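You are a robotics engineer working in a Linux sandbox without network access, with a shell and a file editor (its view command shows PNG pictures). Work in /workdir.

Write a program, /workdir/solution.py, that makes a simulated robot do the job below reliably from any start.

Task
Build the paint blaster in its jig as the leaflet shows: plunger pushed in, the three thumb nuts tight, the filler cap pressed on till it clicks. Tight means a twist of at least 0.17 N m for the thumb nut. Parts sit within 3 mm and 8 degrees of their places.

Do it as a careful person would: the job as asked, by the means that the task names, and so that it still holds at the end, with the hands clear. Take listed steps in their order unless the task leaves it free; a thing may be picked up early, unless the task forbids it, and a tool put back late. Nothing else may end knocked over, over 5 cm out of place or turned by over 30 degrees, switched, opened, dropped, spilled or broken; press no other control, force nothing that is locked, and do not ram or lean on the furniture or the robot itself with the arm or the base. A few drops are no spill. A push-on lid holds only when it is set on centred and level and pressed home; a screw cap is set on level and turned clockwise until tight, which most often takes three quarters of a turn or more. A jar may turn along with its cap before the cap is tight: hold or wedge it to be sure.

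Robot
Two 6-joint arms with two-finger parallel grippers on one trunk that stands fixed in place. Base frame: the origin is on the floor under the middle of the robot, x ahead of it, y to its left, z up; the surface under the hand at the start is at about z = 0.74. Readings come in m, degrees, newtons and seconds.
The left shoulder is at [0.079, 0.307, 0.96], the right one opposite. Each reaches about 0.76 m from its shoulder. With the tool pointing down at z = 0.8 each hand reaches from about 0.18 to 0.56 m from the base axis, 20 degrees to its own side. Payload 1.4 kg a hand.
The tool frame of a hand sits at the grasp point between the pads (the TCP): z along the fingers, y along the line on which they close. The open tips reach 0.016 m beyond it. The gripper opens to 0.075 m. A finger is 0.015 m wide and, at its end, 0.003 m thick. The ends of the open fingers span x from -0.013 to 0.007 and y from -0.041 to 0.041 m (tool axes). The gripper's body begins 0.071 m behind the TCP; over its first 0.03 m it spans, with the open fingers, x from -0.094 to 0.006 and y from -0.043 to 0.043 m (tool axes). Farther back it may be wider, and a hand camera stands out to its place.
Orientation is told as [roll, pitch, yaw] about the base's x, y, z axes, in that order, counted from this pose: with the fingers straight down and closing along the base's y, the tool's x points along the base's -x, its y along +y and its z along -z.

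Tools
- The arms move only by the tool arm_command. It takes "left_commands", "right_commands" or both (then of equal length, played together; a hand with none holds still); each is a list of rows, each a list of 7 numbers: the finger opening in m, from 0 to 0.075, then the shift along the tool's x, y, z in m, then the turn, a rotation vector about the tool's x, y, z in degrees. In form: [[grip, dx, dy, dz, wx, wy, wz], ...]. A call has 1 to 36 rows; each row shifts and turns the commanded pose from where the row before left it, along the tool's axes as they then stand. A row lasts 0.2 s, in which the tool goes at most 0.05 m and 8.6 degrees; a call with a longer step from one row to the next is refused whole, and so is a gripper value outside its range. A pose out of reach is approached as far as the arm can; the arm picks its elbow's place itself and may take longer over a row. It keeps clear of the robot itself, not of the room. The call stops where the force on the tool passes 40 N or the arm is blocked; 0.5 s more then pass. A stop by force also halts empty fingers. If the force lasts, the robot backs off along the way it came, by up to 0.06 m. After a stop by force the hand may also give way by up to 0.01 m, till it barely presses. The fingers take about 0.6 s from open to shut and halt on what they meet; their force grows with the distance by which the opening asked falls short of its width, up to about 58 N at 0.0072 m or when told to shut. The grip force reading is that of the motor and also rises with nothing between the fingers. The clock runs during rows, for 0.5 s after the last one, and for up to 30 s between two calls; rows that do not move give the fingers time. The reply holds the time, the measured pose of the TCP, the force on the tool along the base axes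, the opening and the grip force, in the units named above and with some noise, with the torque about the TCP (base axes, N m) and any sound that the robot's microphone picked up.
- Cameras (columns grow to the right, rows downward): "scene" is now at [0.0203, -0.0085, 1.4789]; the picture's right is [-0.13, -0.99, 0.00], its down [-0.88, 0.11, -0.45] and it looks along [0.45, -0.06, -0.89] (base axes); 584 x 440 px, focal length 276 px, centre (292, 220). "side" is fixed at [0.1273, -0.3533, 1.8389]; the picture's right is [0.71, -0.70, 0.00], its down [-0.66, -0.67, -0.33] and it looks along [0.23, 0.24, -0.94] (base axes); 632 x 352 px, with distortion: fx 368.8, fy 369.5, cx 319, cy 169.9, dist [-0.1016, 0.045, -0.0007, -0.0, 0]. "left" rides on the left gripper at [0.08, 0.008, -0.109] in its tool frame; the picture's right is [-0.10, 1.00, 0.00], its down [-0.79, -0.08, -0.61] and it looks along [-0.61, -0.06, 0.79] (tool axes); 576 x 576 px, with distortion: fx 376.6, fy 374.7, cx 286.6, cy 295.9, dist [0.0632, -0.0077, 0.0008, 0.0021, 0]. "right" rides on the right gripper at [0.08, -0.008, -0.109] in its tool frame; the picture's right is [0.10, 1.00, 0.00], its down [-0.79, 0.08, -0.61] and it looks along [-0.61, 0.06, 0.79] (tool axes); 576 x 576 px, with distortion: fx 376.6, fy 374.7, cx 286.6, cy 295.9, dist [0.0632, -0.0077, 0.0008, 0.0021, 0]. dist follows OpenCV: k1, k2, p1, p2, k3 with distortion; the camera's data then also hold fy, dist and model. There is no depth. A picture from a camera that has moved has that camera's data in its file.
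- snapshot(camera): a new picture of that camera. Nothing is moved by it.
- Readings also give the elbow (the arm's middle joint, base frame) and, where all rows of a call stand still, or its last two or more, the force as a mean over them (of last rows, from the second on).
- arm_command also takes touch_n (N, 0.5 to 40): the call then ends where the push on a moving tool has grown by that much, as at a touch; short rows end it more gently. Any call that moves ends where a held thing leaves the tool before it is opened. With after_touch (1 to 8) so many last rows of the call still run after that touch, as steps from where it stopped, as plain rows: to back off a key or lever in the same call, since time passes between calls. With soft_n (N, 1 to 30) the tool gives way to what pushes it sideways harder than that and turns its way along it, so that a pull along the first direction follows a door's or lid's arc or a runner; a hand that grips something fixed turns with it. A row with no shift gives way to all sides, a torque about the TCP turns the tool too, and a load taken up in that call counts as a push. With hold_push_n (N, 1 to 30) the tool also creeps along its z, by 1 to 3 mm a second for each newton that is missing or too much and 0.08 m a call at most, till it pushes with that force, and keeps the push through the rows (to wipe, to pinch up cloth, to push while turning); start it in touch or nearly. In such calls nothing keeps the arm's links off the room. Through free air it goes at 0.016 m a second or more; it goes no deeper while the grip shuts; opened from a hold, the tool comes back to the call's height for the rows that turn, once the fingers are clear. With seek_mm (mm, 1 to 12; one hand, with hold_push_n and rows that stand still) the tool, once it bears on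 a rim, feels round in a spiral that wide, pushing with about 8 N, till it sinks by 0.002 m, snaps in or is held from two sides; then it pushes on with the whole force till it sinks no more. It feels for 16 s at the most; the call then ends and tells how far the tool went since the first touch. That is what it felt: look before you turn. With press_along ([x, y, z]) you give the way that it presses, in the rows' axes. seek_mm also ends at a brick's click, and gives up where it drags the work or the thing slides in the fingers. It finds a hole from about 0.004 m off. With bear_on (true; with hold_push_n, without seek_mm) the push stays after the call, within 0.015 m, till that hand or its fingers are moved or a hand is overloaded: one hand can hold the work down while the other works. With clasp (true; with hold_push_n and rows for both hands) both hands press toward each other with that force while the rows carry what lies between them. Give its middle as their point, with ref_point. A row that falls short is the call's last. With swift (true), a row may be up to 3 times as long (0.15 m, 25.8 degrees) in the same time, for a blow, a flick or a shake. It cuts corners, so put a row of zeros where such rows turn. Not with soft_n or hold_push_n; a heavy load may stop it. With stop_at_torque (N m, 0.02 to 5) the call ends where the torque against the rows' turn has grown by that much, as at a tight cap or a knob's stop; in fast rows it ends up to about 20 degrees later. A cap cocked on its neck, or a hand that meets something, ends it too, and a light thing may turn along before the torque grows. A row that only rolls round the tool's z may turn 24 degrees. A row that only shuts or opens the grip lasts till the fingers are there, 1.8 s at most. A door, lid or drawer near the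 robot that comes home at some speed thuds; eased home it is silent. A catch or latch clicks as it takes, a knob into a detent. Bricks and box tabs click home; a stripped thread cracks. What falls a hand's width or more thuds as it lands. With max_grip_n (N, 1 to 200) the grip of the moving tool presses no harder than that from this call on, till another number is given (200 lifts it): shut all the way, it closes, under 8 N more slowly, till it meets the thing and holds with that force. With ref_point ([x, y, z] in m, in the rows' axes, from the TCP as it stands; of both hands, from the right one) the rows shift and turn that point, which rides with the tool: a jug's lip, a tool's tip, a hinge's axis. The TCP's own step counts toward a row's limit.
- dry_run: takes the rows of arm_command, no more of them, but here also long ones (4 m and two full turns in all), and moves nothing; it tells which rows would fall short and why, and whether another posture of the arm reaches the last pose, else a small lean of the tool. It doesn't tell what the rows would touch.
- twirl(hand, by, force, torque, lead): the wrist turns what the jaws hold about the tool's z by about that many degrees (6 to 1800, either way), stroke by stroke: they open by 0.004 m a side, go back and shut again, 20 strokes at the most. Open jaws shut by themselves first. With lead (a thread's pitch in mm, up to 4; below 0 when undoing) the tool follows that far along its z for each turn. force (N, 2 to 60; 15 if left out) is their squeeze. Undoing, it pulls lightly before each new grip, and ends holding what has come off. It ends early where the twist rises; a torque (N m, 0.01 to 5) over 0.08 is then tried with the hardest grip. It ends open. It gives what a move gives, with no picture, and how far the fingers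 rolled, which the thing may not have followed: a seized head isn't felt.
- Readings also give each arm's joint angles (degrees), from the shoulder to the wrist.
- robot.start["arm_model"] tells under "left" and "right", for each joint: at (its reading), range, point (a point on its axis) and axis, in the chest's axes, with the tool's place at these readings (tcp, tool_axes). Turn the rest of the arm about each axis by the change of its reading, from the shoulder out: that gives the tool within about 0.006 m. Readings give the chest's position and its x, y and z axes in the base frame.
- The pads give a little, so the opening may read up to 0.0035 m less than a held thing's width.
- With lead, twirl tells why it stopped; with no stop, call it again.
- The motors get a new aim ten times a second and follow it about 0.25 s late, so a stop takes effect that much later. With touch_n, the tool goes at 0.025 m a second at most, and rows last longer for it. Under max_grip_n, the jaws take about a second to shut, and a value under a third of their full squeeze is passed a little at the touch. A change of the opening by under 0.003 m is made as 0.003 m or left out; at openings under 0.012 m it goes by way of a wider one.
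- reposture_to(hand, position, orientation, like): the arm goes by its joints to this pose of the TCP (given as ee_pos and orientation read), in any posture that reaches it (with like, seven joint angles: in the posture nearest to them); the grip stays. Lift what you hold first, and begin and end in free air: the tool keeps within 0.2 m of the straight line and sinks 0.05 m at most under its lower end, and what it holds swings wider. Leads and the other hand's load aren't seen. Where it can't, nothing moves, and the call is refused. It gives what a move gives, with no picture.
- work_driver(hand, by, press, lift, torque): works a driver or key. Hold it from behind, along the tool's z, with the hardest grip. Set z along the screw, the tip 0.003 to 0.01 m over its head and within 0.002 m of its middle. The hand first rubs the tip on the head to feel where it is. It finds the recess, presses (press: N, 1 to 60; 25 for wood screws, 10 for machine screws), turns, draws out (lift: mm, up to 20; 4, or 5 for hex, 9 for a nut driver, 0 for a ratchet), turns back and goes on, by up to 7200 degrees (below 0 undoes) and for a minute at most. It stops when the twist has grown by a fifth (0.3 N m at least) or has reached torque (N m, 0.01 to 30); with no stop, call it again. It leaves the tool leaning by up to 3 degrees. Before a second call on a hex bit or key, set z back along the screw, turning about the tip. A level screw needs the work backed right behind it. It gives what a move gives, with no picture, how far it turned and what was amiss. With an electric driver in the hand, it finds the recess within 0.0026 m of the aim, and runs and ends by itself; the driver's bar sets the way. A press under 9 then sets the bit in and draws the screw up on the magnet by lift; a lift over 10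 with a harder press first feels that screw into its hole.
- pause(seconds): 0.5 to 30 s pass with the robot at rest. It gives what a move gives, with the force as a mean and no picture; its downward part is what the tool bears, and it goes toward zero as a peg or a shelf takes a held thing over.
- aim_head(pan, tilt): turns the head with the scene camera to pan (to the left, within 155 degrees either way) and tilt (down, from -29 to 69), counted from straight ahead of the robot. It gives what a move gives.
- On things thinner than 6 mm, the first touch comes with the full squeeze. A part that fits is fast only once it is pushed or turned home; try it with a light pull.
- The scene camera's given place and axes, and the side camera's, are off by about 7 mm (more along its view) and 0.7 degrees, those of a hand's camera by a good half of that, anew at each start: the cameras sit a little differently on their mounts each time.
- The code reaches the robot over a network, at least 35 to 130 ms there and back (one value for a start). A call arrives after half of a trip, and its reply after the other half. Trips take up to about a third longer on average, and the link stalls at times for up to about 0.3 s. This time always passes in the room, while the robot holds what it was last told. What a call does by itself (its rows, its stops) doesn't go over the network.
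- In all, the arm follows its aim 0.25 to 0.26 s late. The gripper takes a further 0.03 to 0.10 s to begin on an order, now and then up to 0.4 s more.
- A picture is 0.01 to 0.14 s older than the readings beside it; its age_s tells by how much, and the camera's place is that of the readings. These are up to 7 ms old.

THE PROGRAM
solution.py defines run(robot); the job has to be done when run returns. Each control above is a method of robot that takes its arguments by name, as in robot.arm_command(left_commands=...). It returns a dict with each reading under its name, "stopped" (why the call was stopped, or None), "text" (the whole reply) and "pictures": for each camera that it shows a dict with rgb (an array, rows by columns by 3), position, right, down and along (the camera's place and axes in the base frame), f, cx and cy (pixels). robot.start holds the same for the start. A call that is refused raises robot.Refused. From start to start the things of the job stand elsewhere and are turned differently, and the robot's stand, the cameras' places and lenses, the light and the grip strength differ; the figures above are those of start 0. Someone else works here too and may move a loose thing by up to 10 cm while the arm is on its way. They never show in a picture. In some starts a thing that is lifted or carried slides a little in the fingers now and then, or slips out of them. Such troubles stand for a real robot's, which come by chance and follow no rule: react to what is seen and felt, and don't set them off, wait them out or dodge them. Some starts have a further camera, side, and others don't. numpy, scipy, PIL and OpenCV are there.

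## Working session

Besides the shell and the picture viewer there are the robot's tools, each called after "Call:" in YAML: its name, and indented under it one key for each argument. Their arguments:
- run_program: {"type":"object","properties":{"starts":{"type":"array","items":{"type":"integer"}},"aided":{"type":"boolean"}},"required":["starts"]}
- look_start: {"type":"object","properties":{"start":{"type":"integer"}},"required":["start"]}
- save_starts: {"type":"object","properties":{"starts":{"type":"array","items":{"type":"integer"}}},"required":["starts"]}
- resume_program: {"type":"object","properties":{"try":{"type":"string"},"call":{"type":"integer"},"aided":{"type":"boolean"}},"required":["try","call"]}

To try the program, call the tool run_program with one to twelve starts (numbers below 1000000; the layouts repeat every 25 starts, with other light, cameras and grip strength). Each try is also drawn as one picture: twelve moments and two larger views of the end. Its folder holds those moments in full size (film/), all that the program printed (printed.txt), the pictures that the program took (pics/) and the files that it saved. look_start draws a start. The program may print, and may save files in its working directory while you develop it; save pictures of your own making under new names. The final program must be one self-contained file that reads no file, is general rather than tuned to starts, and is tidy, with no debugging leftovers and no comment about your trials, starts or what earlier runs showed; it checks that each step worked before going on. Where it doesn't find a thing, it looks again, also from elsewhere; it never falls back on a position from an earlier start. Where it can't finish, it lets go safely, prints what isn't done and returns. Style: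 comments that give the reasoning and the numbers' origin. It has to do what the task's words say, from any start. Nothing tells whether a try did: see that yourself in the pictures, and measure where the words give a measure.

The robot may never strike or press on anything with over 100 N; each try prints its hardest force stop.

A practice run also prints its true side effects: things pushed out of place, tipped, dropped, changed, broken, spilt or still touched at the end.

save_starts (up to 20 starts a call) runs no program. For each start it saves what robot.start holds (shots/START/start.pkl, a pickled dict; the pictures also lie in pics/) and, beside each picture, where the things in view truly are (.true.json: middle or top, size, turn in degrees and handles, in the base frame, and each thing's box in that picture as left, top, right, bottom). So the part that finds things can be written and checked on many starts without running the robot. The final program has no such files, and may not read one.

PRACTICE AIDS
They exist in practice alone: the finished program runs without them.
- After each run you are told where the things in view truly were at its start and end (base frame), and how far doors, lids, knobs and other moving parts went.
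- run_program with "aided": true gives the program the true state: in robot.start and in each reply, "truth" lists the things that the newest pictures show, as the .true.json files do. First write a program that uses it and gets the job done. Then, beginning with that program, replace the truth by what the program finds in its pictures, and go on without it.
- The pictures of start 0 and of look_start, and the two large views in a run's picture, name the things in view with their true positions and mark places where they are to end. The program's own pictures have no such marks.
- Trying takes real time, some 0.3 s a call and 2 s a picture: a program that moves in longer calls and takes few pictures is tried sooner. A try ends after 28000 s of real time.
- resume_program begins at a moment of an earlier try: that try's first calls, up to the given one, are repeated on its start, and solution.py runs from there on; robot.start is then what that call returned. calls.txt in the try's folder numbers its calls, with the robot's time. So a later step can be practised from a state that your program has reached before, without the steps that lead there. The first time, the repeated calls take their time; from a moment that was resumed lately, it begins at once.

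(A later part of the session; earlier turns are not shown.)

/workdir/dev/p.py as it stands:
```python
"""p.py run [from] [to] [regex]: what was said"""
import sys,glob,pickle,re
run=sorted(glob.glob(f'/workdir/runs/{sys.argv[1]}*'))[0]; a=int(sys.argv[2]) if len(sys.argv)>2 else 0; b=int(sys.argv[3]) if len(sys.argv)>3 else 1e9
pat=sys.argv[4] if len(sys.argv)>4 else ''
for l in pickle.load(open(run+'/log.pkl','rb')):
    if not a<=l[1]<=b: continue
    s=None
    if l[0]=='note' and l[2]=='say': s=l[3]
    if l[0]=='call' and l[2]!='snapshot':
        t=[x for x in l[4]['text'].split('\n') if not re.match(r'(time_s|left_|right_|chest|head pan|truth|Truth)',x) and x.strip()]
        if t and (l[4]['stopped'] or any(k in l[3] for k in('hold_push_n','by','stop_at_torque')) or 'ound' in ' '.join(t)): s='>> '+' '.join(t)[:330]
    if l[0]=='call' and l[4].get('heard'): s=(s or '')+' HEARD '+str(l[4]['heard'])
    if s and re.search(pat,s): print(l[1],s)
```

```bash
cd /workdir; cat src/g_plan.py src/i_job.py
```

```text
# ---------------------------------------------------------------------------------------------
# Planning grasps. Pointing down, a hand reaches only 490 mm from its foot, and parts lie up to
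# 700 away; so the fingers may lean about the line on which they close, which leaves the pads flat.
# ---------------------------------------------------------------------------------------------
LEANS = (0, 10, 20, 28, 35, 41, 46, -12, -24)      # beyond 46 degrees the camera meets the table
STROKE = 48.0       # the plunger is laid into the muzzle's notch with its tip 5 mm short of the cylinder
SWING = 60.0        # the hand swings this many degrees to either side as it turns a nut


class Grasp:
    """A way to hold a part: T is the tool's pose in the part's frame, pivot the middle between the pads."""

    def __init__(self, kind, grip, yaw, lean, along):
        x, y, _, self.width, tips, bear, _ = grip
        T = tool_at((0, 0, 0), 0, lean)
        pad = apply(T, [(u, 0, z) for z in np.arange(16, -9, -1.0)
                        for u in np.arange(6, np.interp(-z, (-16, 8), (-4.9, -26.7)), -1.0)])
        bearing = pad[pad[:, 2] - pad[:, 2].min() < 2 * (bear - tips)]
        self.pivot = flat(x, y, tips, yaw) @ shift(along)
        self.T = self.pivot @ shift(-bearing[:, 0].mean(), 0, -pad[:, 2].min()) @ T
        self.cost = (lean / 32) ** 2 + abs(along) / 40 + 0.5 * kind.grips.index(grip) + 0.2 * (lean < 0)
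        self.lean = lean  # dev

    def opening(self, spare):
        return min(self.width + spare, WIDE)


@functools.cache
def grasps_of(kind):
    """The grasps in which the open fingers touch no other piece of the part, nor the camera the table."""
    grasps = [Grasp(kind, grip, yaw, lean, along) for grip in kind.grips for lean in LEANS for along in grip[6]
              for yaw in (range(0, kind.period or 1, 20) if grip[2] is None else (grip[2] - 90, grip[2] + 90))]
    return [g for g in grasps if clearance((hand_shape(round(g.opening(6))), g.T), [(kind.shape, np.eye(4))]) >= 1
            and lowest([(hand_shape(0, 'body wrist'), g.T)]) > 10]


def alike(kind, T):
    """The poses in which a part fills the same space as at T."""
    return np.array([T @ turn(Z, a) for a in range(0, 360, kind.period or 15)])


def strain(arm, T):
    """A cost for working at each of the poses and 50 mm above it; infinite out of reach."""
    slack = np.minimum(arm.slack(T), arm.slack(shift(z=50) @ T))
    return np.where(slack < 0, np.inf, 1.5 * np.maximum(0.0, 1 - slack / 14) ** 2)


class Hold:
    """An arm with a grasp on a part at T, and how much wider than the part the fingers may open there."""

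    def __init__(self, arm, grasp, T, spare, cost=0.0):
        self.arm, self.grasp, self.T, self.spare, self.cost = arm, grasp, T, spare, cost


def stations(kind):
    """The poses that a part passes in the jig, seen from its seat."""
    if kind is PLUNGER:
        return np.array([shift(STROKE), np.eye(4)])
    if kind is NUT:
        return np.array([turn(Z, a) for a in np.linspace(SWING, -SWING, 5)])
    return np.eye(4)[None]


def holds(bench, part, T, seated=False, among=None):
    """The cheapest hold on the part at T for each pair of arm and grasp that has one."""
    kind, found = part.kind, {}
    path, turned = stations(kind) if seated else np.eye(4)[None], alike(kind, T)
    # In the jig the fingers only have to let go; on the table they need room for error.
    openings = [(0, 14 if kind is NUT else 4, 0)] if seated else [(0, 22, 4), (0.3, 14, 3), (0.7, 9, 1)]
    for arm, grasp in among or [(a, g) for a in bench.arms for g in grasps_of(kind)]:
        costs, best = strain(arm, turned[:, None] @ path @ grasp.T).max(1) + bench.misses[arm, grasp], np.inf
        for k in np.argsort(costs):
            for extra, spare, need in openings:
                if costs[k] + extra < best:
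                    room = min(bench.room(arm, S, grasp.opening(spare), part) for S in turned[k] @ path @ grasp.T)
                    cost = costs[k] + extra + max(0, 3 - room) / 4
                    if room >= need and cost < best:
                        best, found[arm, grasp] = cost, Hold(arm, grasp, turned[k], spare, cost)
    return found


def free_spots(bench, part):
    """Places on the table with room round them."""
    spots = apply(bench.jig, [(x, y, -BOARD) for x in range(-400, 621, 20) for y in range(-130, 231, 20)])
    room = np.min([-shape.depth_of(apply(inv(T), spots + (0, 0, 4)))
                   for shape, T in bench.bodies(but=part) + [bench.leaflet]], axis=0)
    return spots[room > 0.4 * part.kind.shape.radius + 26]


def staging(bench, part, takings, seatings):
    """The cheapest way to lay the part down where it can be taken for its seat: (cost, taking, laying)."""
    def various(holds):
        """The cheapest of each arm, lean and direction."""
        ranked = sorted(holds, key=lambda h: -h.cost - h.grasp.cost)
        best = {(h.arm, *np.round(h.grasp.T[:3, :3], 2).flat): h for h in ranked}
        return sorted(best.values(), key=lambda h: h.cost + h.grasp.cost)[:40]

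    kind, firsts, ends = part.kind, various(takings.values()), various(seatings.values())
    if not firsts:
        return np.inf, None, None
    # The arm that seats the part may also take it in another way and turn it once more.
    if ends[0].arm is not firsts[0].arm:
        ends += various([Hold(ends[0].arm, g, None, 0, ends[0].cost + ends[0].grasp.cost + 1.5) for g in grasps_of(kind)])
    spots = np.array([shift(*spot) for spot in free_spots(bench, part)]).reshape(-1, 1, 4, 4)
    places = spots @ np.array([turn(Z, a) for a in range(0, 360, 20)]) @ shift(*-kind.shape.middle[:2]) @ kind.lies
    lay = np.dstack([strain(h.arm, places @ inv(part.T) @ h.T @ h.grasp.T) + h.cost + h.grasp.cost / 2 for h in firsts])
    retake = np.dstack([strain(h.arm, places @ h.grasp.T) + h.cost + h.grasp.cost for h in ends])
    retake = retake if kind.period else retake.min(1, keepdims=True).repeat(places.shape[1], 1)
    # Short ways are best, and the hand is cramped within 300 mm of the robot's middle.
    way = np.linalg.norm(spots[..., :3, 3] - part.middle, axis=-1) / 1500 + np.maximum(300 - spots[..., 0, 3], 0) / 100
    costs, best = way + lay.min(2) + retake.min(2), (np.inf, None, None)
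    for k in zip(*np.unravel_index(np.argsort(costs, None)[:1500], costs.shape)):
        if costs[k] >= best[0] - 0.1:
            break
        first, end = firsts[lay[k].argmin()], ends[retake[k].argmin()]
        laid = places[k] @ inv(part.T) @ first.T
        if (bench.space(part, places[k]) >= 13
                and bench.room(first.arm, laid @ first.grasp.T, first.grasp.opening(14), part) >= 4):
            for then in holds(bench, part, places[k], among=[(end.arm, end.grasp)]).values():
                if costs[k] + then.cost / 2 < best[0]:
                    best = costs[k] + then.cost / 2, first, Hold(first.arm, first.grasp, laid, 14)
    return best


def plan(bench, part, seatings):
    """(cost, taking, setting down): straight to the part's seat, or first to a handier place on the table."""
    takings = holds(bench, part, part.T)
    best = min([(takings[key].cost + end.cost + end.grasp.cost, takings[key], end)
                for key, end in seatings.items() if key in takings], key=lambda p: p[0], default=(np.inf, None, None))
    # Laying a part down and taking it again is as much trouble as a lean of 40 degrees.
    if best[0] > min(h.cost + h.grasp.cost for h in seatings.values()) + 1.6:
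        cost, first, end = staging(bench, part, takings, seatings)
        if cost + 1.5 < best[0]:
            return cost + 1.5, first, end
    return best


# ---------------------------------------------------------------------------------------------
# A part that no hand can take is first slid over the table: pinched askew, or pulled with the
# tips of the shut fingers, which reach about 50 mm farther than any grasp.
# ---------------------------------------------------------------------------------------------
def handiness(bench, part, T):
    """About how many degrees the joints have to spare in the handiest grasp; steep ones count most."""
    grasps = grasps_of(part.kind)
    tools, costs = alike(part.kind, T)[:, None] @ np.array([g.T for g in grasps]), np.array([g.cost for g in grasps])
    cramped = max(300 - apply(T, part.kind.shape.middle)[0], 0) / 4
    return max((np.minimum(arm.slack(tools), 15) - 6 * costs).max() for arm in bench.arms) - cramped


def feasible(bench, part, tools, openings, costs):
    """The cheapest few (arm, tool pose, opening) with which a hand comes down clear of everything."""
    costs = np.array([costs + strain(arm, tools) for arm in bench.arms])
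    found = []
    for a, k in zip(*np.unravel_index(np.argsort(costs, None)[:3000], costs.shape)):
        if costs[a, k] == np.inf or len(found) == 12:
            break
        hand = hand_shape(round(openings[k])), tools[k]
        if (clearance(hand, [part.body]) >= 2 and lowest([hand]) > TABLE + 1
                and bench.room(bench.arms[a], tools[k], openings[k], part) >= 3):
            found.append((bench.arms[a], tools[k], openings[k]))
    return found


def pinches(bench, part):
    """Grasps turned about the vertical, and tilted about the pads' width with the lower finger kept up."""
    found = []
    for grasp in grasps_of(part.kind):
        for skew in (0, 20, -20, 40, -40) if part.kind.period else (0,):
            opening = min((grasp.width + 12 * abs(np.sin(np.radians(skew)))) / np.cos(np.radians(skew)) + 14, WIDE)
            for tilt in (0, 12, -12):
                G = grasp.pivot @ turn(Z, skew) @ turn(X, tilt) @ inv(grasp.pivot) @ grasp.T
                G = shift(z=max(2 - lowest([(hand_shape(round(opening), 'fingers'), G)]), 0)) @ G
                found += [(T @ G, opening, grasp.cost + abs(skew) / 30 + abs(tilt) / 12) for T in alike(part.kind, part.T)]
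    return feasible(bench, part, *map(np.array, zip(*found)))


def hooks(bench, part, way):
    """The shut fingers just behind an edge that lets them push the part that way."""
    def roof(P):
        return np.maximum(shape.roof_at(apply(inv(part.T), P))[:, 1] + part.T[2, 3], TABLE)

    shape = part.kind.shape
    steps = np.arange(-shape.radius - 5, shape.radius + 5, 4)
    grid = part.middle + [(x, y, 0) for x in steps for y in steps]
    grid[:, 2] = np.maximum(roof(grid) + 2.5, roof(grid + 6 * way) - 7)
    grid = grid[roof(grid + 6 * way) > grid[:, 2] + 4]
    # A push far from the middle mostly turns the part.
    aside = np.abs((grid - part.middle) @ np.cross(Z, way)) / 8
    tools, costs = [], []
    for yaw, lean, roll in itertools.product(range(-180, 180, 30), (0, 20, 35, 46), (0, 20, -20, 35, -35, 45, -45, 54, -54)):
        T = tool_at((0, 0, 0), yaw, lean, roll)
        V = apply(T, hand_shape(0).verts)
        tip = V[V[:, 2] < V[:, 2].min() + 0.5].mean(0)
        if lowest([(hand_shape(0, 'body wrist'), T)]) > tip[2] + 6:
            for behind in (4, 9, 15):
                tools += [shift(*p) @ T for p in grid - behind * way - tip]
                costs += list(aside + behind / 10 + (np.degrees(np.arccos(-T[2, 2])) / 35) ** 2)
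    return feasible(bench, part, np.array(tools), np.zeros(len(tools)), np.array(costs)) if tools else []


def plan_nudge(bench, part):
    """(arm, tool pose, opening, the motions that the part goes through) for the most helpful nudge."""
    def motions(heading, far, angle):
        way = apply(turn(Z, heading), X)
        return [shift(*part.middle + share * far * way) @ turn(Z, share * angle) @ shift(*-part.middle)
                for share in np.linspace(0, 1, 6)[1:]]

    def gain(move):
        return handiness(bench, part, motions(*move)[-1] @ part.T) - move[1] / 50 - abs(move[2]) / 40 - now

    pinched, need, now = pinches(bench, part), min(9, bench.space(part, part.T)), handiness(bench, part, part.T)
    hooked = functools.cache(lambda heading: hooks(bench, part, apply(turn(Z, heading), X)))
    moves = [(heading, far, angle) for heading in range(0, 360, 30) for far in (0, 30, 60, 100) if far or not heading
             for angle in ((0, 25, -25, 50, -50) if pinched and part.kind.period else (0,)) if far or angle]
    for move in sorted(moves, key=gain, reverse=True):
        path = motions(*move)
        if all(bench.space(part, M @ part.T) >= need for M in path):
            for arm, T, opening in pinched or hooked(move[0]):
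                if all(strain(arm, M @ T) < np.inf and bench.room(arm, M @ T, opening, part) >= 3 for M in path):
                    say('nudge', part.kind.name, move, gain(move), opening)  # dev
                    return arm, T, opening, path
    raise Failed(f'the {part.kind.name} is out of reach')
# ---------------------------------------------------------------------------------------------
# The job.
# ---------------------------------------------------------------------------------------------
def free_hands(bench):
    """Lays down what a hand still holds, and brings both hands up clear. Gives where a lost load may lie."""
    lost = None
    for arm in bench.arms:
        part = arm.load
        if part and arm.holding:
            arm.move(shift(z=40) @ arm.tool, free=False)
            part.T = arm.tool @ arm.held
            mine = {(arm, arm.grasp): Hold(arm, arm.grasp, part.T, 14)}
            laying = staging(bench, part, mine, mine)[2]
            if laying:
                lay_down(bench, part, laying)
        elif part:
            lost = apply(arm.tool @ arm.held, part.kind.shape.middle)
        if arm.load or lowest([(hand_shape(round(arm.width)), arm.tool)]) < CRUISE - 5:
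            let_go(arm, 10)
    return lost


def install(bench, kind, seat):
    """Brings a part of that kind to its seat, whatever has to be looked for or tried again on the way."""
    near = None
    for _ in range(14):
        part = None
        try:
            if near is not None or not bench.loose(kind):
                locate(bench, kind, near)
                near = None
            seatings = holds(bench, bench.loose(kind)[0], seat, seated=True)
            if not seatings:
                raise Failed(f'no hand can set the {kind.name} in its place')
            (_, first, end), part = min(((plan(bench, p, seatings), p) for p in bench.loose(kind)), key=lambda v: v[0][0])
            if first is None:
                nudge(bench, part)
                near = bench.forget(part)
                continue
            say('PLAN', kind.name, first.arm.name, first.grasp.lean, first.grasp.width, end in seatings.values())  # dev
            take(bench, part, first)
            lift(bench, first.arm)
            if end in seatings.values():
                return set_in(bench, part, end)
            lay_down(bench, part, end)
        except Again as trouble:
            print(f'{kind.name}: {trouble}; trying again')
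            say('AGAIN', kind.name, trouble)  # dev
            lost = free_hands(bench)
            if part:
                near = bench.forget(part)
                near = near if lost is None else lost
    raise Failed(f'the {kind.name} could not be fitted')


def run(robot):
    bench = Bench(robot)
    steps = [(kind, kind.seats[ORDER[:i].count(kind)]) for i, kind in enumerate(ORDER)]
    try:
        for arm in bench.arms:
            bench.park(arm)
        bench.find_jig()
        survey(bench, ORDER + [REST])
        while steps:
            keep_state(bench, 14 - len(steps))  # dev
            install(bench, steps[0][0], bench.jig @ steps[0][1])
            steps.pop(0)
    except (Again, Failed, robot.Refused) as trouble:
        print(f'Stopped: {trouble}')
    try:
        free_hands(bench)
        for arm in bench.arms:
            bench.park(arm)
    except (Again, robot.Refused) as trouble:
        print(f'The hands could not be drawn back: {trouble}')
    print('Not fitted: ' + ', '.join(kind.name for kind, _ in steps) if steps else 'The blaster is built.')
```

```bash
cd /workdir; cat src/h_handle.py; cat dev/hooks.py dev/x_full.py dev/build.py
```

```text
# ---------------------------------------------------------------------------------------------
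# Taking and setting down. The arms yield by about 2.5 mm to a newton, so a few mm of overtravel
# are a light touch, and a part finds its way down a lead-in by itself.
# ---------------------------------------------------------------------------------------------
def approach(bench, part, arm, G, opening):
    """Brings the hand just above its pose G in the part's frame, and sees twice where the part is."""
    bench.make_way(arm)
    arm.opening = opening
    bench.travel(arm, shift(z=50) @ part.T @ G)
    for rise, reach in ((22, 12), (0, 4)):
        fit = refit(bench, bench.look(arm), part, reach)
        say('take', part.kind.name, rise, fit.score, small(inv(part.T) @ fit.T))  # dev
        if fit.score < 0.3:
            raise Again(f'the {part.kind.name} is not where it was')
        part.put(fit.T)
        if rise:
            arm.move(shift(z=rise) @ part.T @ G)


def touch_table(bench, arm, goal):
    """A touch on the table tells the hand's height three times better than the pictures do."""
    fingers = hand_shape(round(arm.width), 'fingers roots body')
    down = shift(z=TABLE - lowest([(fingers, goal)])) @ goal
    if clearance((fingers, down), bench.bodies()) >= 2:
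        arm.move(shift(z=-6) @ down, mm=5, free=False)
        if arm.tool[2, 3] > down[2, 3] + 5.5:
            raise Again('the fingers came down on something')
        arm.touched(TABLE)


def take(bench, part, hold):
    """Grips the part. Its pose in the tool frame is kept as arm.held."""
    arm, grasp, kind = hold.arm, hold.grasp, part.kind
    G = inv(part.T) @ hold.T @ grasp.T
    approach(bench, part, arm, G, grasp.opening(hold.spare))
    bench.misses[arm, grasp] += 1
    goal = part.T @ G
    touch_table(bench, arm, goal)
    for _ in range(3):
        arm.move(goal, mm=10)
        say('at', small(inv(goal) @ arm.tool))  # dev
        if abs(arm.tool[2, 3] - goal[2, 3]) < 1:
            break
    if arm.tool[2, 3] > goal[2, 3] + 3.5:
        raise Again(f'the fingers came down on the {kind.name}')
    arm.fingers(0, max_grip_n=kind.squeeze)
    say('width', arm.width, grasp.width)  # dev
    # The opening reads up to 3.5 mm less than the thing is wide.
    if abs(arm.width - grasp.width + 1) > 4:
        raise Again(f'the fingers missed the {kind.name}')
    bench.misses[arm, grasp] -= 1
    # The fingers centre and square the part between them; along the pads it stays where it lay.
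    error = untwist(inv(arm.tool) @ goal) * (1, 0, 1, 0.5, 1, 0.5)
    arm.load, arm.grasp, arm.held = part, grasp, twist(error) @ inv(grasp.T)


def lift(bench, arm):
    arm.move(shift(z=30) @ arm.tool)
    check_load(bench, arm, fresh=True)


def check_load(bench, arm, fresh=False):
    """Sees how the load lies in the fingers.

    One camera can't tell a shift along its line of sight, so the height and the pitch are kept
    as they were on the table. Later views replace the first only if the load has plainly slid.
    """
    part = arm.load
    if not arm.holding:
        raise Again(f'the {part.kind.name} has slipped out')
    pic = bench.look(arm)
    tool = pic.cam @ inv(arm.seat())
    frame = flat(*tool[:3, 3], yaw_of(tool @ turn(Z, 90)) + 90)
    others = [pic.hand] + bench.bodies(but=part)
    near, wide = (Fit(pic, part.kind.shape, tool @ arm.held, spread_of((mm, 0.7, 0.03), (0.3, 0.05, 1.5)), reach, others, frame)
                  for mm, reach in ((1.5, 3.5), (6, 16)))
    say('held', near.score, small(inv(frame) @ near.T @ inv(tool @ arm.held) @ frame), wide.score, small(inv(frame) @ wide.T @ inv(tool @ arm.held) @ frame), arm.width, pic.fixed)  # dev
    fit = wide if wide.score > near.score + 0.1 else near
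    if fit.score > 0.3 and (fresh or fit is wide):
        arm.held = inv(tool) @ fit.T
    part.T = tool @ arm.held


def let_go(arm, spare):
    # The strain is taken out of the arm first, or the hand would jump as the fingers open.
    arm.move(arm.tool, free=False)
    arm.fingers(arm.width + spare + 1)
    arm.load = None
    arm.move(shift(z=45) @ arm.tool)


def lay_down(bench, part, hold):
    arm = hold.arm
    bench.travel(arm, shift(z=15) @ hold.T @ inv(arm.held))
    arm.move(hold.T @ inv(arm.held), mm=6, push=-2 * Z)
    say('laid', small(inv(hold.T) @ arm.tool @ arm.held), arm.force)  # dev
    T = arm.tool @ arm.held
    part.T, part.aslant = flat(*T[:2, 3], TABLE, yaw_of(T)) @ part.kind.lies, part.kind is PLUNGER
    let_go(arm, hold.spare)


def nudge(bench, part):
    """Slides the part over the table to where it is easier to take."""
    arm, T, opening, path = plan_nudge(bench, part)
    G = inv(part.T) @ T
    approach(bench, part, arm, G, opening)
    T = part.T @ G
    touch_table(bench, arm, T)
    arm.move(T, mm=8, free=False)
    if opening:
        arm.fingers(0, max_grip_n=20)
    arm.move([M @ T for M in path], mm=10, degrees=5, free=False)
    part.T = path[-1] @ part.T
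    if opening:
        arm.fingers(max(opening, arm.width + 10))
    arm.move(shift(z=45) @ arm.tool)


def hover(bench, arm, T, rim):
    """Brings the load by sight to 3 mm above the rim that it would land on if it missed T."""
    bench.travel(arm, shift(z=rim + 25) @ T @ inv(arm.held))
    check_load(bench, arm)
    T = shift(z=rim + 3) @ T
    for _ in range(3):
        arm.move(T @ inv(arm.held), mm=10)
        check_load(bench, arm)
        say('off', small(inv(T) @ arm.load.T))  # dev
        if np.linalg.norm((arm.load.T - T)[:2, 3]) < 2.5:
            break


def offset(arm, T):
    """Where the load is, seen from the pose T."""
    return (inv(T) @ arm.tool @ arm.held)[:3, 3]


def ring(radius, u=X, v=Y):
    """Shifts that go once and a little more round a circle and end at its middle."""
    return [shift(*radius * (u * np.cos(a) + v * np.sin(a))) for a in np.arange(15) * np.pi / 6] + [np.eye(4)]


def feel_in(arm, T, enough, radii=(2, 3.5, 5, 6.5, 8)):
    """Lowers the load to T; where it lands on a rim, it is slid round in widening circles.

    The joints' friction swallows the first 3 mm of a circle. Gives the height that is left.
    """
    radii, goal = list(radii), T @ inv(arm.held)
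    while (before := offset(arm, T)[2]) > enough:
        arm.move(shift(z=max(before - 6, -3)) @ goal, mm=2.5, free=False)
        say('down', small(inv(T) @ arm.tool @ arm.held), arm.force)  # dev
        if (height := offset(arm, T)[2]) > max(before - 1.5, enough):
            if not radii:
                break
            arm.move([shift(z=height - 1) @ S @ goal for S in ring(radii.pop(0))], mm=2.5, push=-1.5 * Z)
            say('ring', radii, small(inv(T) @ arm.tool @ arm.held), arm.force)  # dev
    return offset(arm, T)[2]


# ---------------------------------------------------------------------------------------------
# Fitting. Each routine starts with the part in the hand and ends with the hand clear above it.
# ---------------------------------------------------------------------------------------------
def drop_in(bench, arm, T):
    kind = arm.load.kind
    hover(bench, arm, T, kind.rim)
    # The height is felt to about 1 mm, so in the shallowest pockets the search is kept short.
    height = feel_in(arm, T, min(kind.rim / 2, 2.5), (2, 3.5, 5, 6.5, 8) if kind.rim > 4 else (2, 3.5, 5))
    if height > 3.5:
        raise Again(f'the {kind.name} does not go down')
    arm.move([shift(z=height - 1) @ S @ T @ inv(arm.held) for S in ring(1.5)], mm=2.5, push=-3 * Z)
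    say('push', small(inv(T) @ arm.tool @ arm.held), arm.force)  # dev
    let_go(arm, 4)


def slide(arm, T):
    """Slides the plunger along the bore to T, which lies 3 mm short of where it would bottom."""
    lead, radii = 0.0, [2, 3.5, 5]
    for _ in range(14):
        left = offset(arm, T)[0]
        say('slide', small(inv(T) @ arm.tool @ arm.held), arm.force)  # dev
        if abs(left) < 0.8:
            return
        arm.move(T @ shift(max(left - 14, lead)) @ inv(arm.held), mm=4, free=False)
        now = offset(arm, T)[0]
        if now < 5:
            lead = np.clip(lead - 0.7 * now, -6, 6)
        elif now > left - 3:
            # The tip has met the cylinder's face beside the bore.
            if not radii:
                break
            arm.move([T @ shift(now - 5) @ S @ inv(arm.held) for S in ring(radii.pop(0), Y, Z)], mm=2.5, free=False)
    if offset(arm, T)[0] > 5:
        arm.move(T @ shift(STROKE) @ inv(arm.held), mm=6, free=False)
        raise Again('the plunger does not go in')


def slide_in(bench, arm, T):
    """The plunger is laid into the muzzle's notch, which guides it into the bore."""
    hover(bench, arm, T @ shift(STROKE), PLUNGER.rim)
    feel_in(arm, T @ shift(STROKE), 1.5, (2, 3.5))
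    slide(arm, T)
    let_go(arm, 8)


def screw_on(bench, arm, T):
    """Runs a nut down its stud stroke by stroke and tightens it."""
    def arc(start, end, z=1.0):
        return [shift(z=z) @ T @ turn(Z, a) @ inv(arm.held) for a in np.linspace(start, end, int(abs(start - end) / 10) + 2)]

    def stroke(*legs, **options):
        """Gives the twist on the nut, and whether the pads have rolled off its middle, as they do if it stands."""
        try:
            arm.move(*legs, free=False, **options)
        except Again:
            return 0.0, True
        say('nut', small(inv(T) @ arm.tool @ arm.held), arm.force, arm.moment, arm.width)  # dev
        return (arm.moment + np.cross(arm.tool[:3, 3] - T[:3, 3], arm.force) / 1000)[2], np.hypot(*offset(arm, T)[:2]) > 3

    # The nut drops over the stud's end and meets the thread 9 mm above its seat.
    top = shift(z=9) @ T @ turn(Z, SWING)
    hover(bench, arm, top, NUT.rim - 9)
    if feel_in(arm, top, 2) > 3:
        raise Again('the thumb nut does not go on its stud')
    arm.move(arc(SWING, -SWING, 8), push=-2 * Z)
    wide, at, free, grip, firm = arm.width + 14, -SWING, [], 30, 0
    arm.load = None
    # It then takes some 19 strokes of 120 degrees. They are fast till the nut shows signs of standing.
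    for _ in range(22):
        felt, rolled = stroke(wide, arc(at, SWING), 0, arc(SWING, -SWING), degrees=24, swift=True, max_grip_n=grip)
        free.append(felt)
        if len(free) > 10 and (rolled or felt > np.median(free) + 0.14):
            break
    # The twist reads true to about 0.05 N m, so the nut is taken to 0.25, twice. The pads slip
    # at about 0.01 N m for each N of grip, which keeps the thread safe.
    grip = 36
    for _ in range(14):
        stroke(wide, arc(at, SWING), 0, degrees=24, swift=True, max_grip_n=grip)
        for at in np.arange(SWING - 15, -SWING - 1, -15):
            felt, rolled = stroke(arc(at + 15, at))
            firm += felt > np.median(free) + 0.22
            if rolled or firm == 2:
                break
        grip += 5 * rolled
        if firm == 2:
            say('TIGHT', len(free), grip)  # dev
            return let_go(arm, 14)
    raise Failed('a thumb nut does not get tight')


def press_on(bench, arm, T):
    """Sets the cap on the tank's neck and presses, harder and harder, till the microphone hears it snap."""
    hover(bench, arm, T, CAP.rim)
    height = feel_in(arm, T, 4)
    if height > 5:
        raise Again('the filler cap does not go on')
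    arm.heard = ''
    # The pads carry about as much as they grip, and the robot stops a push at 40 N.
    arm.fingers(0, max_grip_n=55)
    for force in (12, 18, 24, 30, 35, 40, 45):
        arm.move(shift(z=height) @ T @ inv(arm.held), push=-force * Z)
        say('press', force, small(inv(T) @ arm.tool @ arm.held), arm.force, arm.heard)  # dev
        if 'snap' in arm.heard or 'click' in arm.heard:
            arm.move(T @ inv(arm.held), free=False)
            return let_go(arm, 8)
    raise Again('the filler cap does not click')


def misplaced(bench, arm, part, T, limit):
    """Where the part is seen, if two views agree that it is that many mm or 6 degrees off T; else None."""
    kind, seen = part.kind, []
    for second in (False, True):
        pic = bench.visit(arm, apply(T, kind.shape.middle), 200, 50) if second else bench.look(arm)
        if pic:
            fit = Fit(pic, kind.shape, T, spread_of((3, 3, 0.3), (2, 2, 4)), 11, [pic.hand] + bench.bodies(but=part))
            off = untwist(inv(T @ shift(*kind.shape.middle)) @ fit.T @ shift(*kind.shape.middle))
            say('RESULT', kind.name, fit.score, off * (1, 1, 1, 57.3, 57.3, 57.3), pic.fixed)  # dev
            seen.append((off[:2], np.degrees(off[5]) * bool(kind.period)))
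            moved, turned = (np.mean(v, axis=0) for v in zip(*seen))
            if np.linalg.norm(moved) < limit and abs(turned) < 6:
                return None
    return T @ shift(*kind.shape.middle) @ flat(*moved, 0, turned) @ shift(*-kind.shape.middle)


def set_in(bench, part, hold):
    """Fits the part that the hand holds, and sets it right if it is then seen out of place."""
    arm, kind, T = hold.arm, part.kind, hold.T
    fitting = {PLUNGER: slide_in, NUT: screw_on, CAP: press_on}.get(kind, drop_in)
    fitting(bench, arm, T)
    for _ in range(2):
        part.T, part.seated, part.aslant = T, True, False
        # Nut and cap have told by feel and sound. The spring's outline is vague by 3 mm.
        seen = None if kind in (NUT, CAP) else misplaced(bench, arm, part, T, {PLUNGER: 1.8, SPRING: 4.5}.get(kind, 2.6))
        if seen is None:
            return
        say('REDO', kind.name)  # dev
        part.T, part.seated = seen, False
        take(bench, part, Hold(arm, hold.grasp, seen, 9))
        if kind is PLUNGER:
            slide(arm, T)
            let_go(arm, 8)
        else:
            lift(bench, arm)
            fitting(bench, arm, T)
    part.T, part.seated = T, True
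# dev only: logging
import pickle as _pk, time as _tm, base64 as _b64, traceback as _tb
LOG=[]; CUR={'n':0,'t0':_tm.process_time()}
class Log:
    def __init__(s,robot): s.r=robot; s.start=robot.start; s.Refused=robot.Refused
    def __getattr__(s,n):
        f=getattr(s.r,n)
        def g(**k):
            CUR['n']+=1
            r=f(**k)
            for p in (r.get('pictures') or {}).values(): p['call']=CUR['n']
            LOG.append(('call',CUR['n'],n,k,{a:b for a,b in r.items() if a!='pictures'}))
            if r.get('truth'): CUR['truth']=r['truth']
            return r
        return g
_pi=Picture.__init__
def _pinit(self,data): _pi(self,data); self.call=data.get('call',0)
Picture.__init__=_pinit
SHAPES={id(k.shape):k.name for k in ORDER+[REST]}; SHAPES[id(JIG)]='jig'
_fi=Fit.__init__
def _finit(self,pic,shape,T,*a,**k):
    _fi(self,pic,shape,T,*a,**k)
    if id(shape) in SHAPES and k.get('most')!=250: note('fit',pic.call,SHAPES[id(shape)],pic.cam,T,self.T,self.score,self.clear,self.length)
Fit.__init__=_finit
def note(*a): LOG.append(('note',CUR['n'])+a)
def small(T): return '['+' '.join(f'{v:.1f}' for v in untwist(T)*[1,1,1,57.3,57.3,57.3])+']'
def say(*a): note('say',' '.join(f'{v:.2f}' if isinstance(v,(float,np.floating)) else str(v) for v in a))
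def save(): _pk.dump(LOG,open('log.pkl','wb')); print('calls',CUR['n'],'cpu',round(_tm.process_time()-CUR['t0']))
KINDS={k.name:k for k in ORDER+[REST]}
def keep_state(b,tag):
    note('state',tag,dict(jig=b.jig,leaf=b.leaflet[1],parts=[(p.kind.name,p.T,p.score,p.seated) for p in b.parts],
        arms=[{k:(b.parts.index(v) if isinstance(v,Part) else v) for k,v in vars(a).items() if k not in('robot','grasp')} for a in b.arms]))
def restore(robot,s):
    b=Bench.__new__(Bench); b.robot=robot; b.jig=s['jig']; b.leaflet=LEAFLET,s['leaf']; b.misses=collections.Counter(); b.doubted=[]; b.parts=[]; b.arms=[]
    for n,T,sc,se in s['parts']: p=Part(KINDS[n],T,sc); p.seated=se; b.parts.append(p)
    for d in s['arms']:
        a=Arm.__new__(Arm); a.heard=''; a.grasp=None; vars(a).update(d); a.robot=robot; b.arms.append(a)
        if a.load is not None: a.load=b.parts[a.load]
    return b
TRUE={'pump cylinder':CYLINDER,'blaster plunger':PLUNGER,'valve block':VALVE,'blaster barrel':BARREL,'nozzle':NOZZLE,'blaster trigger':TRIGGER,'trigger spring':SPRING,'air chamber':CHAMBER,'blaster tank':TANK,'blaster cover':COVER,'filler cap':CAP,'thumb nut':NUT,'plunger rest':REST}
OFF={VALVE:(-2.4,0),TRIGGER:(-1,9.5),TANK:(0,5.2),COVER:(-103.5,5)}
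def parts_from_truth(b,t):
    S=[x for x in t if 'shell' in x['name']][0]['centre']
    M=b.jig@inv(flat(S[0]*1000,S[1]*1000,748,-90)@shift(-103.5,5,0))
    for x in t:
        k=TRUE.get(x['name'])
        if k:
            T=M@flat(x['centre'][0]*1000,x['centre'][1]*1000,740,x['yaw'])@shift(*OFF.get(k,(0,0)))
            if k is PLUNGER: T=T@shift(z=x['centre'][2]*1000-740)@turn(Y,-4.5)@shift(z=-11)
            b.parts.append(Part(k,T))
STATE=None
np.set_printoptions(precision=2,suppress=True,linewidth=170)
_run=run
def run(robot):
    robot=Log(robot)
    try: _run(robot)
    finally: save()
"""build.py [final] | build.py x_file.py [run tag]  (the state kept under that tag in that run is embedded)"""
import glob,sys,re,pickle,base64
src=[open(f).read().rstrip('\n') for f in sorted(glob.glob('/workdir/src/*.py'))]
if sys.argv[1:]==['final']: src=[re.sub(r'(?m)^.*# dev\n?','',s).rstrip('\n') for s in src]
else:
    src+=[open('/workdir/dev/'+f).read() for f in ('hooks.py',sys.argv[1])]
    S={}
    for a in sys.argv[2:]:
        run,tag=a.split(':'); run=glob.glob(f'/workdir/runs/{run}*')[0]
        l=[l for l in pickle.load(open(f'{run}/log.pkl','rb')) if l[2]=='state' and str(l[3])==tag][0]
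        print('resume',run.split('/')[-1],'call',l[1]); S[a]=(l[1],l[3],l[4])
    if S: src.append(f"STATE=_pk.loads(_b64.b64decode({base64.b64encode(pickle.dumps(S))!r}))")
open('/workdir/solution.py','w').write('\n\n\n'.join(src)+'\n')
```

```bash
cd /workdir/dev; ls ../runs | tail -8; python p.py 023_start58 | sed 's/np.float64//g' | cut -c1-220 | grep -v "^.*bore " | head -150
```

```text
017_start13
018_start13
019_start13
020_start13
021_start13
022_start13
023_start53
023_start58
40 FOUND [('barrel', [577.0, 75.0, 748.0], (0.28), False), ('barrel', [578.0, 88.0, 748.0], (0.26), False), ('air chamber', [631.0, -254.0, 753.0], (0.73), True), ('thumb nut', [367.0, -209.0, 746.0], (0.24), False), ('p
40 PLAN air chamber right 28 22 True
42 take air chamber 22 0.08 [19.3 8.6 -0.0 -0.0 0.0 7.9]
42 AGAIN air chamber the air chamber is not where it was
47 FOUND [('air chamber', [584.0, -179.0, 753.0], (0.52), True)] MISSING []
47 PLAN air chamber right 20 22 True
49 take air chamber 22 0.68 [0.0 0.1 -0.8 0.2 0.1 -0.9]
51 take air chamber 0 0.63 [-0.1 -0.2 -0.9 0.3 0.1 -0.4]
52 touched 0.49
53 at [-3.1 -0.8 -2.3 -0.0 -0.4 -0.0]
54 at [1.2 -0.3 1.0 -0.1 0.1 -0.0]
55 at [-3.0 -0.8 -2.0 -0.1 -0.2 0.1]
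56 width 21.30 22
58 held 0.66 [0.5 -0.1 -0.0 0.1 0.0 0.3] 0.66 [0.5 -0.0 -0.0 0.1 0.0 0.3] 21.30 True
60 held 0.30 [-0.0 -0.0 0.0 0.0 -0.0 -0.3] 0.30 [-0.0 -0.0 0.0 0.0 -0.0 -0.3] 21.30 True
62 held 0.20 [0.8 0.1 -0.0 0.0 -0.0 -0.3] 0.18 [8.2 0.2 -0.0 0.0 -0.0 0.9] 21.30 True
62 off [0.7 -1.0 0.6 -0.2 0.1 -0.0]
63 down [-0.7 0.4 3.0 -0.1 0.1 0.0] [-2.4 -1.6 -0.1]
64 down [0.7 -0.4 0.3 -0.1 -0.2 0.0] [1.  1.5 1.9]
65 push [-0.1 0.7 -0.2 -0.1 -0.2 -0.2] [ 0.3 -1.5  2.7]
69 RESULT air chamber 0.41 [ 0.05  0.51 -0.    0.1   0.25 -2.5 ] True
69 PLAN valve block right 20 30 True
71 take valve block 22 0.67 [3.8 0.4 -0.7 0.3 -0.5 -0.4]
73 take valve block 0 0.63 [-0.6 -0.9 -0.7 0.5 -0.6 0.1]
74 touched -0.41
75 at [1.5 0.2 1.8 0.0 0.2 -0.1]
76 at [0.5 1.1 0.3 -0.1 -0.1 0.0]
77 width 29.40 30
79 held 0.52 [-0.5 0.0 -0.0 0.2 0.0 -0.2] 0.52 [-0.5 0.0 -0.0 0.2 0.0 -0.2] 29.40 False
81 held 0.40 [-0.1 -0.2 0.0 0.1 -0.0 0.6] 0.40 [-0.1 -0.2 0.0 0.1 -0.0 0.6] 29.40 True
83 held 0.37 [0.1 -0.3 -0.0 0.1 -0.0 0.9] 0.36 [0.1 -0.3 -0.0 0.1 -0.0 0.9] 29.40 True
83 off [-0.8 0.1 -0.5 0.0 -0.0 -0.2]
84 down [-0.4 -1.7 11.2 -0.2 -0.0 0.1] [-4.1 -5.1 -0.5]
85 down [1.1 0.6 5.5 -0.2 0.1 -0.1] [-4.2 -3.4 -1.2]
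86 down [0.9 0.1 1.3 -0.1 0.2 0.0] [ 0.2  0.9 -0.4]
87 push [0.4 -1.4 -0.4 -0.4 0.1 0.1] [-0.1 -0.9  2.9]
91 RESULT valve block 0.58 [-0.3  -0.55  0.02 -0.09 -0.66 -0.25] True
135 BORE 0
135 FOUND [('pump cylinder', [341.0, -219.0, 754.0], (0.15), False), ('pump cylinder', [601.0, 87.0, 754.0], (0.34), False), ('pump cylinder', [602.0, 85.0, 754.0], (0.34), False), ('pump cylinder', [610.0, 73.0, 754.0],
135 nudge pump cylinder (180, 100, 50) 80.97 55.92
137 take pump cylinder 22 0.66 [-1.3 4.2 -0.4 -0.1 -0.2 -0.6]
139 take pump cylinder 0 0.64 [0.5 0.3 0.1 0.1 -0.3 -0.0]
140 touched 1.10
149 BORE 2.00
149 FOUND [('pump cylinder', [641.0, -304.0, 754.0], (0.66), True)] MISSING []
149 PLAN pump cylinder right 28 24.40 False
151 take pump cylinder 22 0.61 [-2.6 1.8 -0.6 0.1 0.2 0.1]
153 take pump cylinder 0 0.66 [0.2 0.4 -0.9 0.1 -0.0 0.1]
154 touched -0.07
155 at [3.8 0.4 3.5 -0.2 0.0 0.2]
156 at [-1.3 -1.3 -2.2 0.1 0.0 -0.1]
157 at [0.9 -0.9 0.7 -0.1 -0.1 -0.0]
158 width 22.90 24.40
160 held 0.44 [-0.1 0.2 -0.0 0.1 -0.0 -0.4] 0.44 [-0.2 0.2 -0.0 0.1 -0.0 -0.4] 22.90 False
162 laid [-0.5 5.1 -0.8 1.1 0.4 0.2] [-0.5  0.1 -0.1]
165 PLAN pump cylinder right 0 24.40 True
167 take pump cylinder 22 0.49 [5.5 1.2 -0.6 0.1 -0.0 0.4]
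169 take pump cylinder 0 0.47 [-1.1 -0.1 -0.3 0.1 0.3 -0.2]
170 touched -0.92
171 at [-0.0 -0.2 2.3 0.2 0.2 -0.0]
172 at [0.2 -1.1 2.3 0.2 0.1 0.2]
173 at [-1.0 -1.3 2.4 0.2 -0.0 0.2]
174 width 23.10 24.40
176 held 0.34 [-0.5 0.2 -0.0 -0.0 0.0 -0.4] 0.49 [-3.9 0.2 -0.0 0.0 0.0 -0.0] 23.10 False
178 held 0.46 [0.1 -0.3 -0.0 0.1 -0.0 0.4] 0.46 [0.1 -0.3 -0.0 0.1 -0.0 0.4] 23.10 True
180 held 0.44 [0.8 -0.1 -0.0 -0.0 0.0 0.4] 0.45 [0.8 -0.1 -0.0 -0.0 0.0 0.4] 23.10 True
180 off [-1.4 -0.5 0.1 0.2 0.2 0.1]
181 down [-0.5 0.2 5.0 -0.1 -0.1 -0.1] [ 2.1  1.5 -1. ]
182 down [-0.6 -0.5 1.8 -0.1 -0.1 -0.1] [-3.5 -2.6 -0.2]
183 push [0.6 0.1 0.5 -0.1 0.3 -0.3] [3.8 2.5 0.7]
187 RESULT pump cylinder 0.38 [ 0.73 -0.81  0.18 -0.73 -1.33 -0.13] True
187 PLAN plunger left 10 22 False
190 take plunger 22 0.66 [0.0 3.2 0.4 -0.6 0.1 0.3]
192 take plunger 0 0.57 [1.1 -0.6 0.9 -0.6 -0.5 0.2]
193 touched 2.37
194 at [0.2 -0.6 -0.2 0.5 0.0 -0.0]
195 width 21.30 22
197 held 0.61 [2.3 0.1 -0.0 0.0 -0.0 -0.1] 0.61 [2.4 0.1 -0.0 0.0 -0.0 -0.1] 21.30 False
199 laid [0.2 -3.0 -0.6 -0.8 0.2 -0.0] [ 0.9 -0.2  1. ]
202 PLAN plunger right 20 22 True
205 take plunger 22 0.63 [-1.6 0.6 -0.7 -1.0 0.1 0.3]
207 take plunger 0 0.60 [-0.5 -0.1 -0.0 0.4 0.1 0.2]
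208 touched 1.53
209 at [0.5 1.0 0.3 -0.0 -0.0 0.2]
210 width 21.30 22
212 held 0.55 [-3.8 -0.2 0.0 -0.0 0.0 -0.3] 0.54 [-3.9 -0.2 0.0 -0.0 0.0 -0.3] 21.30 True
214 held 0.47 [0.3 -0.1 0.0 -0.0 0.0 -0.2] 0.47 [0.3 -0.1 0.0 -0.0 0.0 -0.2] 21.30 True
216 held 0.40 [-0.3 -0.3 0.0 -0.0 0.0 0.0] 0.41 [-0.4 -0.3 0.0 -0.0 0.0 0.0] 21.30 True
216 off [-0.7 -0.1 0.2 -0.1 0.0 -0.1]
217 down [-1.2 -0.0 2.1 0.1 0.2 0.2] [ 3.3 -0.1 -1.4]
218 down [0.3 -0.2 -3.2 -0.0 0.2 -0.2] [-3.4 -1.4  0.3]
218 slide [48.3 -0.2 -3.2 -0.0 0.2 -0.2] [-3.4 -1.4  0.3]
219 slide [36.3 0.3 0.7 -0.0 -0.4 -0.2] [-3.1  0.1  0.5]
221 slide [30.6 -2.2 -2.3 -0.3 -0.0 -0.0] [-0.7 -0.2 -1.1]
222 slide [18.7 -1.4 1.3 -0.4 -0.5 -0.2] [0.2 0.1 0.6]
223 slide [4.4 -1.1 -1.1 -0.2 0.0 -0.1] [-2.7 -0.8  0.4]
224 slide [-2.1 1.2 2.4 0.1 0.0 -0.3] [-1.1 -0.1 -1.7]
225 slide [-2.7 -0.3 1.2 0.1 0.2 0.0] [ 3.7  2.2 -1.7]
226 slide [-0.3 -1.6 -0.0 -0.4 -0.0 -0.1] [-2.2 -0.4 -0.4]
230 RESULT plunger 0.59 [ 2.98  0.22 -0.06  0.04  2.07 -0.73] True
232 RESULT plunger 0.27 [ 5.19  0.59  0.    1.71  0.1  -1.44] True
232 REDO plunger
234 take plunger 22 0.52 [-0.0 0.0 -0.1 0.1 0.4 0.5]
236 take plunger 0 0.41 [0.2 -0.2 -0.1 0.2 0.1 0.5]
237 at [-2.0 -2.0 -2.3 0.3 -0.1 0.0]
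238 at [0.1 0.4 -0.5 0.0 -0.0 0.1]
239 width 21.30 22
239 slide [4.3 0.4 -0.0 -0.1 0.0 -0.1] [-0.3 -0.6 -0.1]
240 slide [1.5 1.6 -0.1 0.2 0.0 -0.3] [1.5 1.5 0.3]
241 slide [0.6 1.7 0.6 -0.1 -0.1 -0.5] [-0.6 -0.2 -0.1]
245 RESULT plunger 0.54 [-0.24  0.81 -0.03 -0.5   1.19  0.21] True
245 PLAN nozzle right 0 45 True
247 take nozzle 22 0.73 [0.9 0.4 -0.2 0.0 -0.0 0.4]
249 take nozzle 0 0.73 [0.1 0.3 -0.3 0.0 -0.1 0.0]
250 touched -0.15
251 at [0.8 0.9 -1.0 -0.0 0.2 0.1]
252 at [-0.3 -0.5 -0.0 0.2 -0.0 -0.1]
253 width 44.50 45
255 held 0.56 [0.9 0.4 -0.0 0.0 0.0 0.1] 0.56 [0.9 0.4 -0.0 0.0 0.0 0.1] 44.50 True
257 held 0.52 [0.1 0.0 -0.0 -0.0 0.0 0.5] 0.53 [0.0 -0.0 -0.0 -0.0 0.0 0.5] 44.50 True
259 held 0.48 [-0.1 -0.1 -0.0 -0.0 -0.0 0.7] 0.48 [-0.1 -0.1 -0.0 -0.0 -0.0 0.8] 44.50 True
259 off [0.6 -0.4 -1.6 0.1 -0.2 -0.1]
260 down [-1.3 -0.9 0.9 0.3 0.1 0.1] [5.2 1.1 0.3]
261 push [0.0 -1.0 -0.2 0.1 0.1 -0.0] [1.7 1.2 2.2]
265 RESULT nozzle 0.64 [ 0.29 -0.3  -0.12 -0.62  2.41  0.25] True
265 PLAN barrel right 10 12.20 True
267 take barrel 22 0.74 [2.8 0.6 -0.4 0.1 0.7 0.0]
269 take barrel 0 0.69 [0.0 0.3 -0.6 -0.1 0.6 0.1]
270 touched -0.71
271 at [-0.9 1.4 -1.8 -0.0 -0.5 -0.2]
272 at [-0.3 0.3 -1.2 -0.1 -0.2 -0.0]
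273 at [1.2 -0.6 1.1 -0.0 -0.1 0.2]
274 width 10.90 12.20
276 held 0.57 [0.0 -0.1 -0.0 0.0 -0.0 -0.0] 0.57 [0.0 -0.1 -0.0 0.0 -0.0 -0.0] 10.90 True
278 held 0.50 [0.2 0.1 -0.0 -0.0 -0.0 0.0] 0.50 [0.2 0.1 -0.0 0.0 -0.0 -0.0] 10.90 True
280 held 0.30 [-0.3 -0.1 -0.0 0.0 -0.0 0.3] 0.31 [-3.4 0.1 0.0 -0.0 0.0 -0.4] 10.90 True
280 off [-0.9 1.0 -2.7 0.0 0.1 -0.2]
281 down [1.2 -3.5 3.0 -0.8 -0.6 -0.1] [-2.2 -1.5  1.9]
282 ring [3.5, 5] [0.9 0.8 0.1 -0.1 -0.3 -0.1] [-2.6 -1.5  1. ]
283 push [1.0 1.3 -0.7 -0.1 -0.4 0.2] [-4.  -2.7  4.2]
287 RESULT barrel 0.65 [-0.42 -0.27 -0.11  0.42  1.41  0.06] True
287 PLAN spring left 46 22 True
290 take spring 22 0.70 [-8.1 -14.2 0.3 -0.1 -0.1 4.9]
292 take spring 0 0.28 [-0.3 -12.4 0.2 -0.1 -0.1 -4.7]
292 AGAIN spring the spring is not where it was
297 FOUND [] MISSING ['spring']
299 FOUND [('spring', [685.0, 248.0, 746.0], (0.4), False), ('spring', [680.0, 252.0, 746.0], (0.48), True)] MISSING []
```

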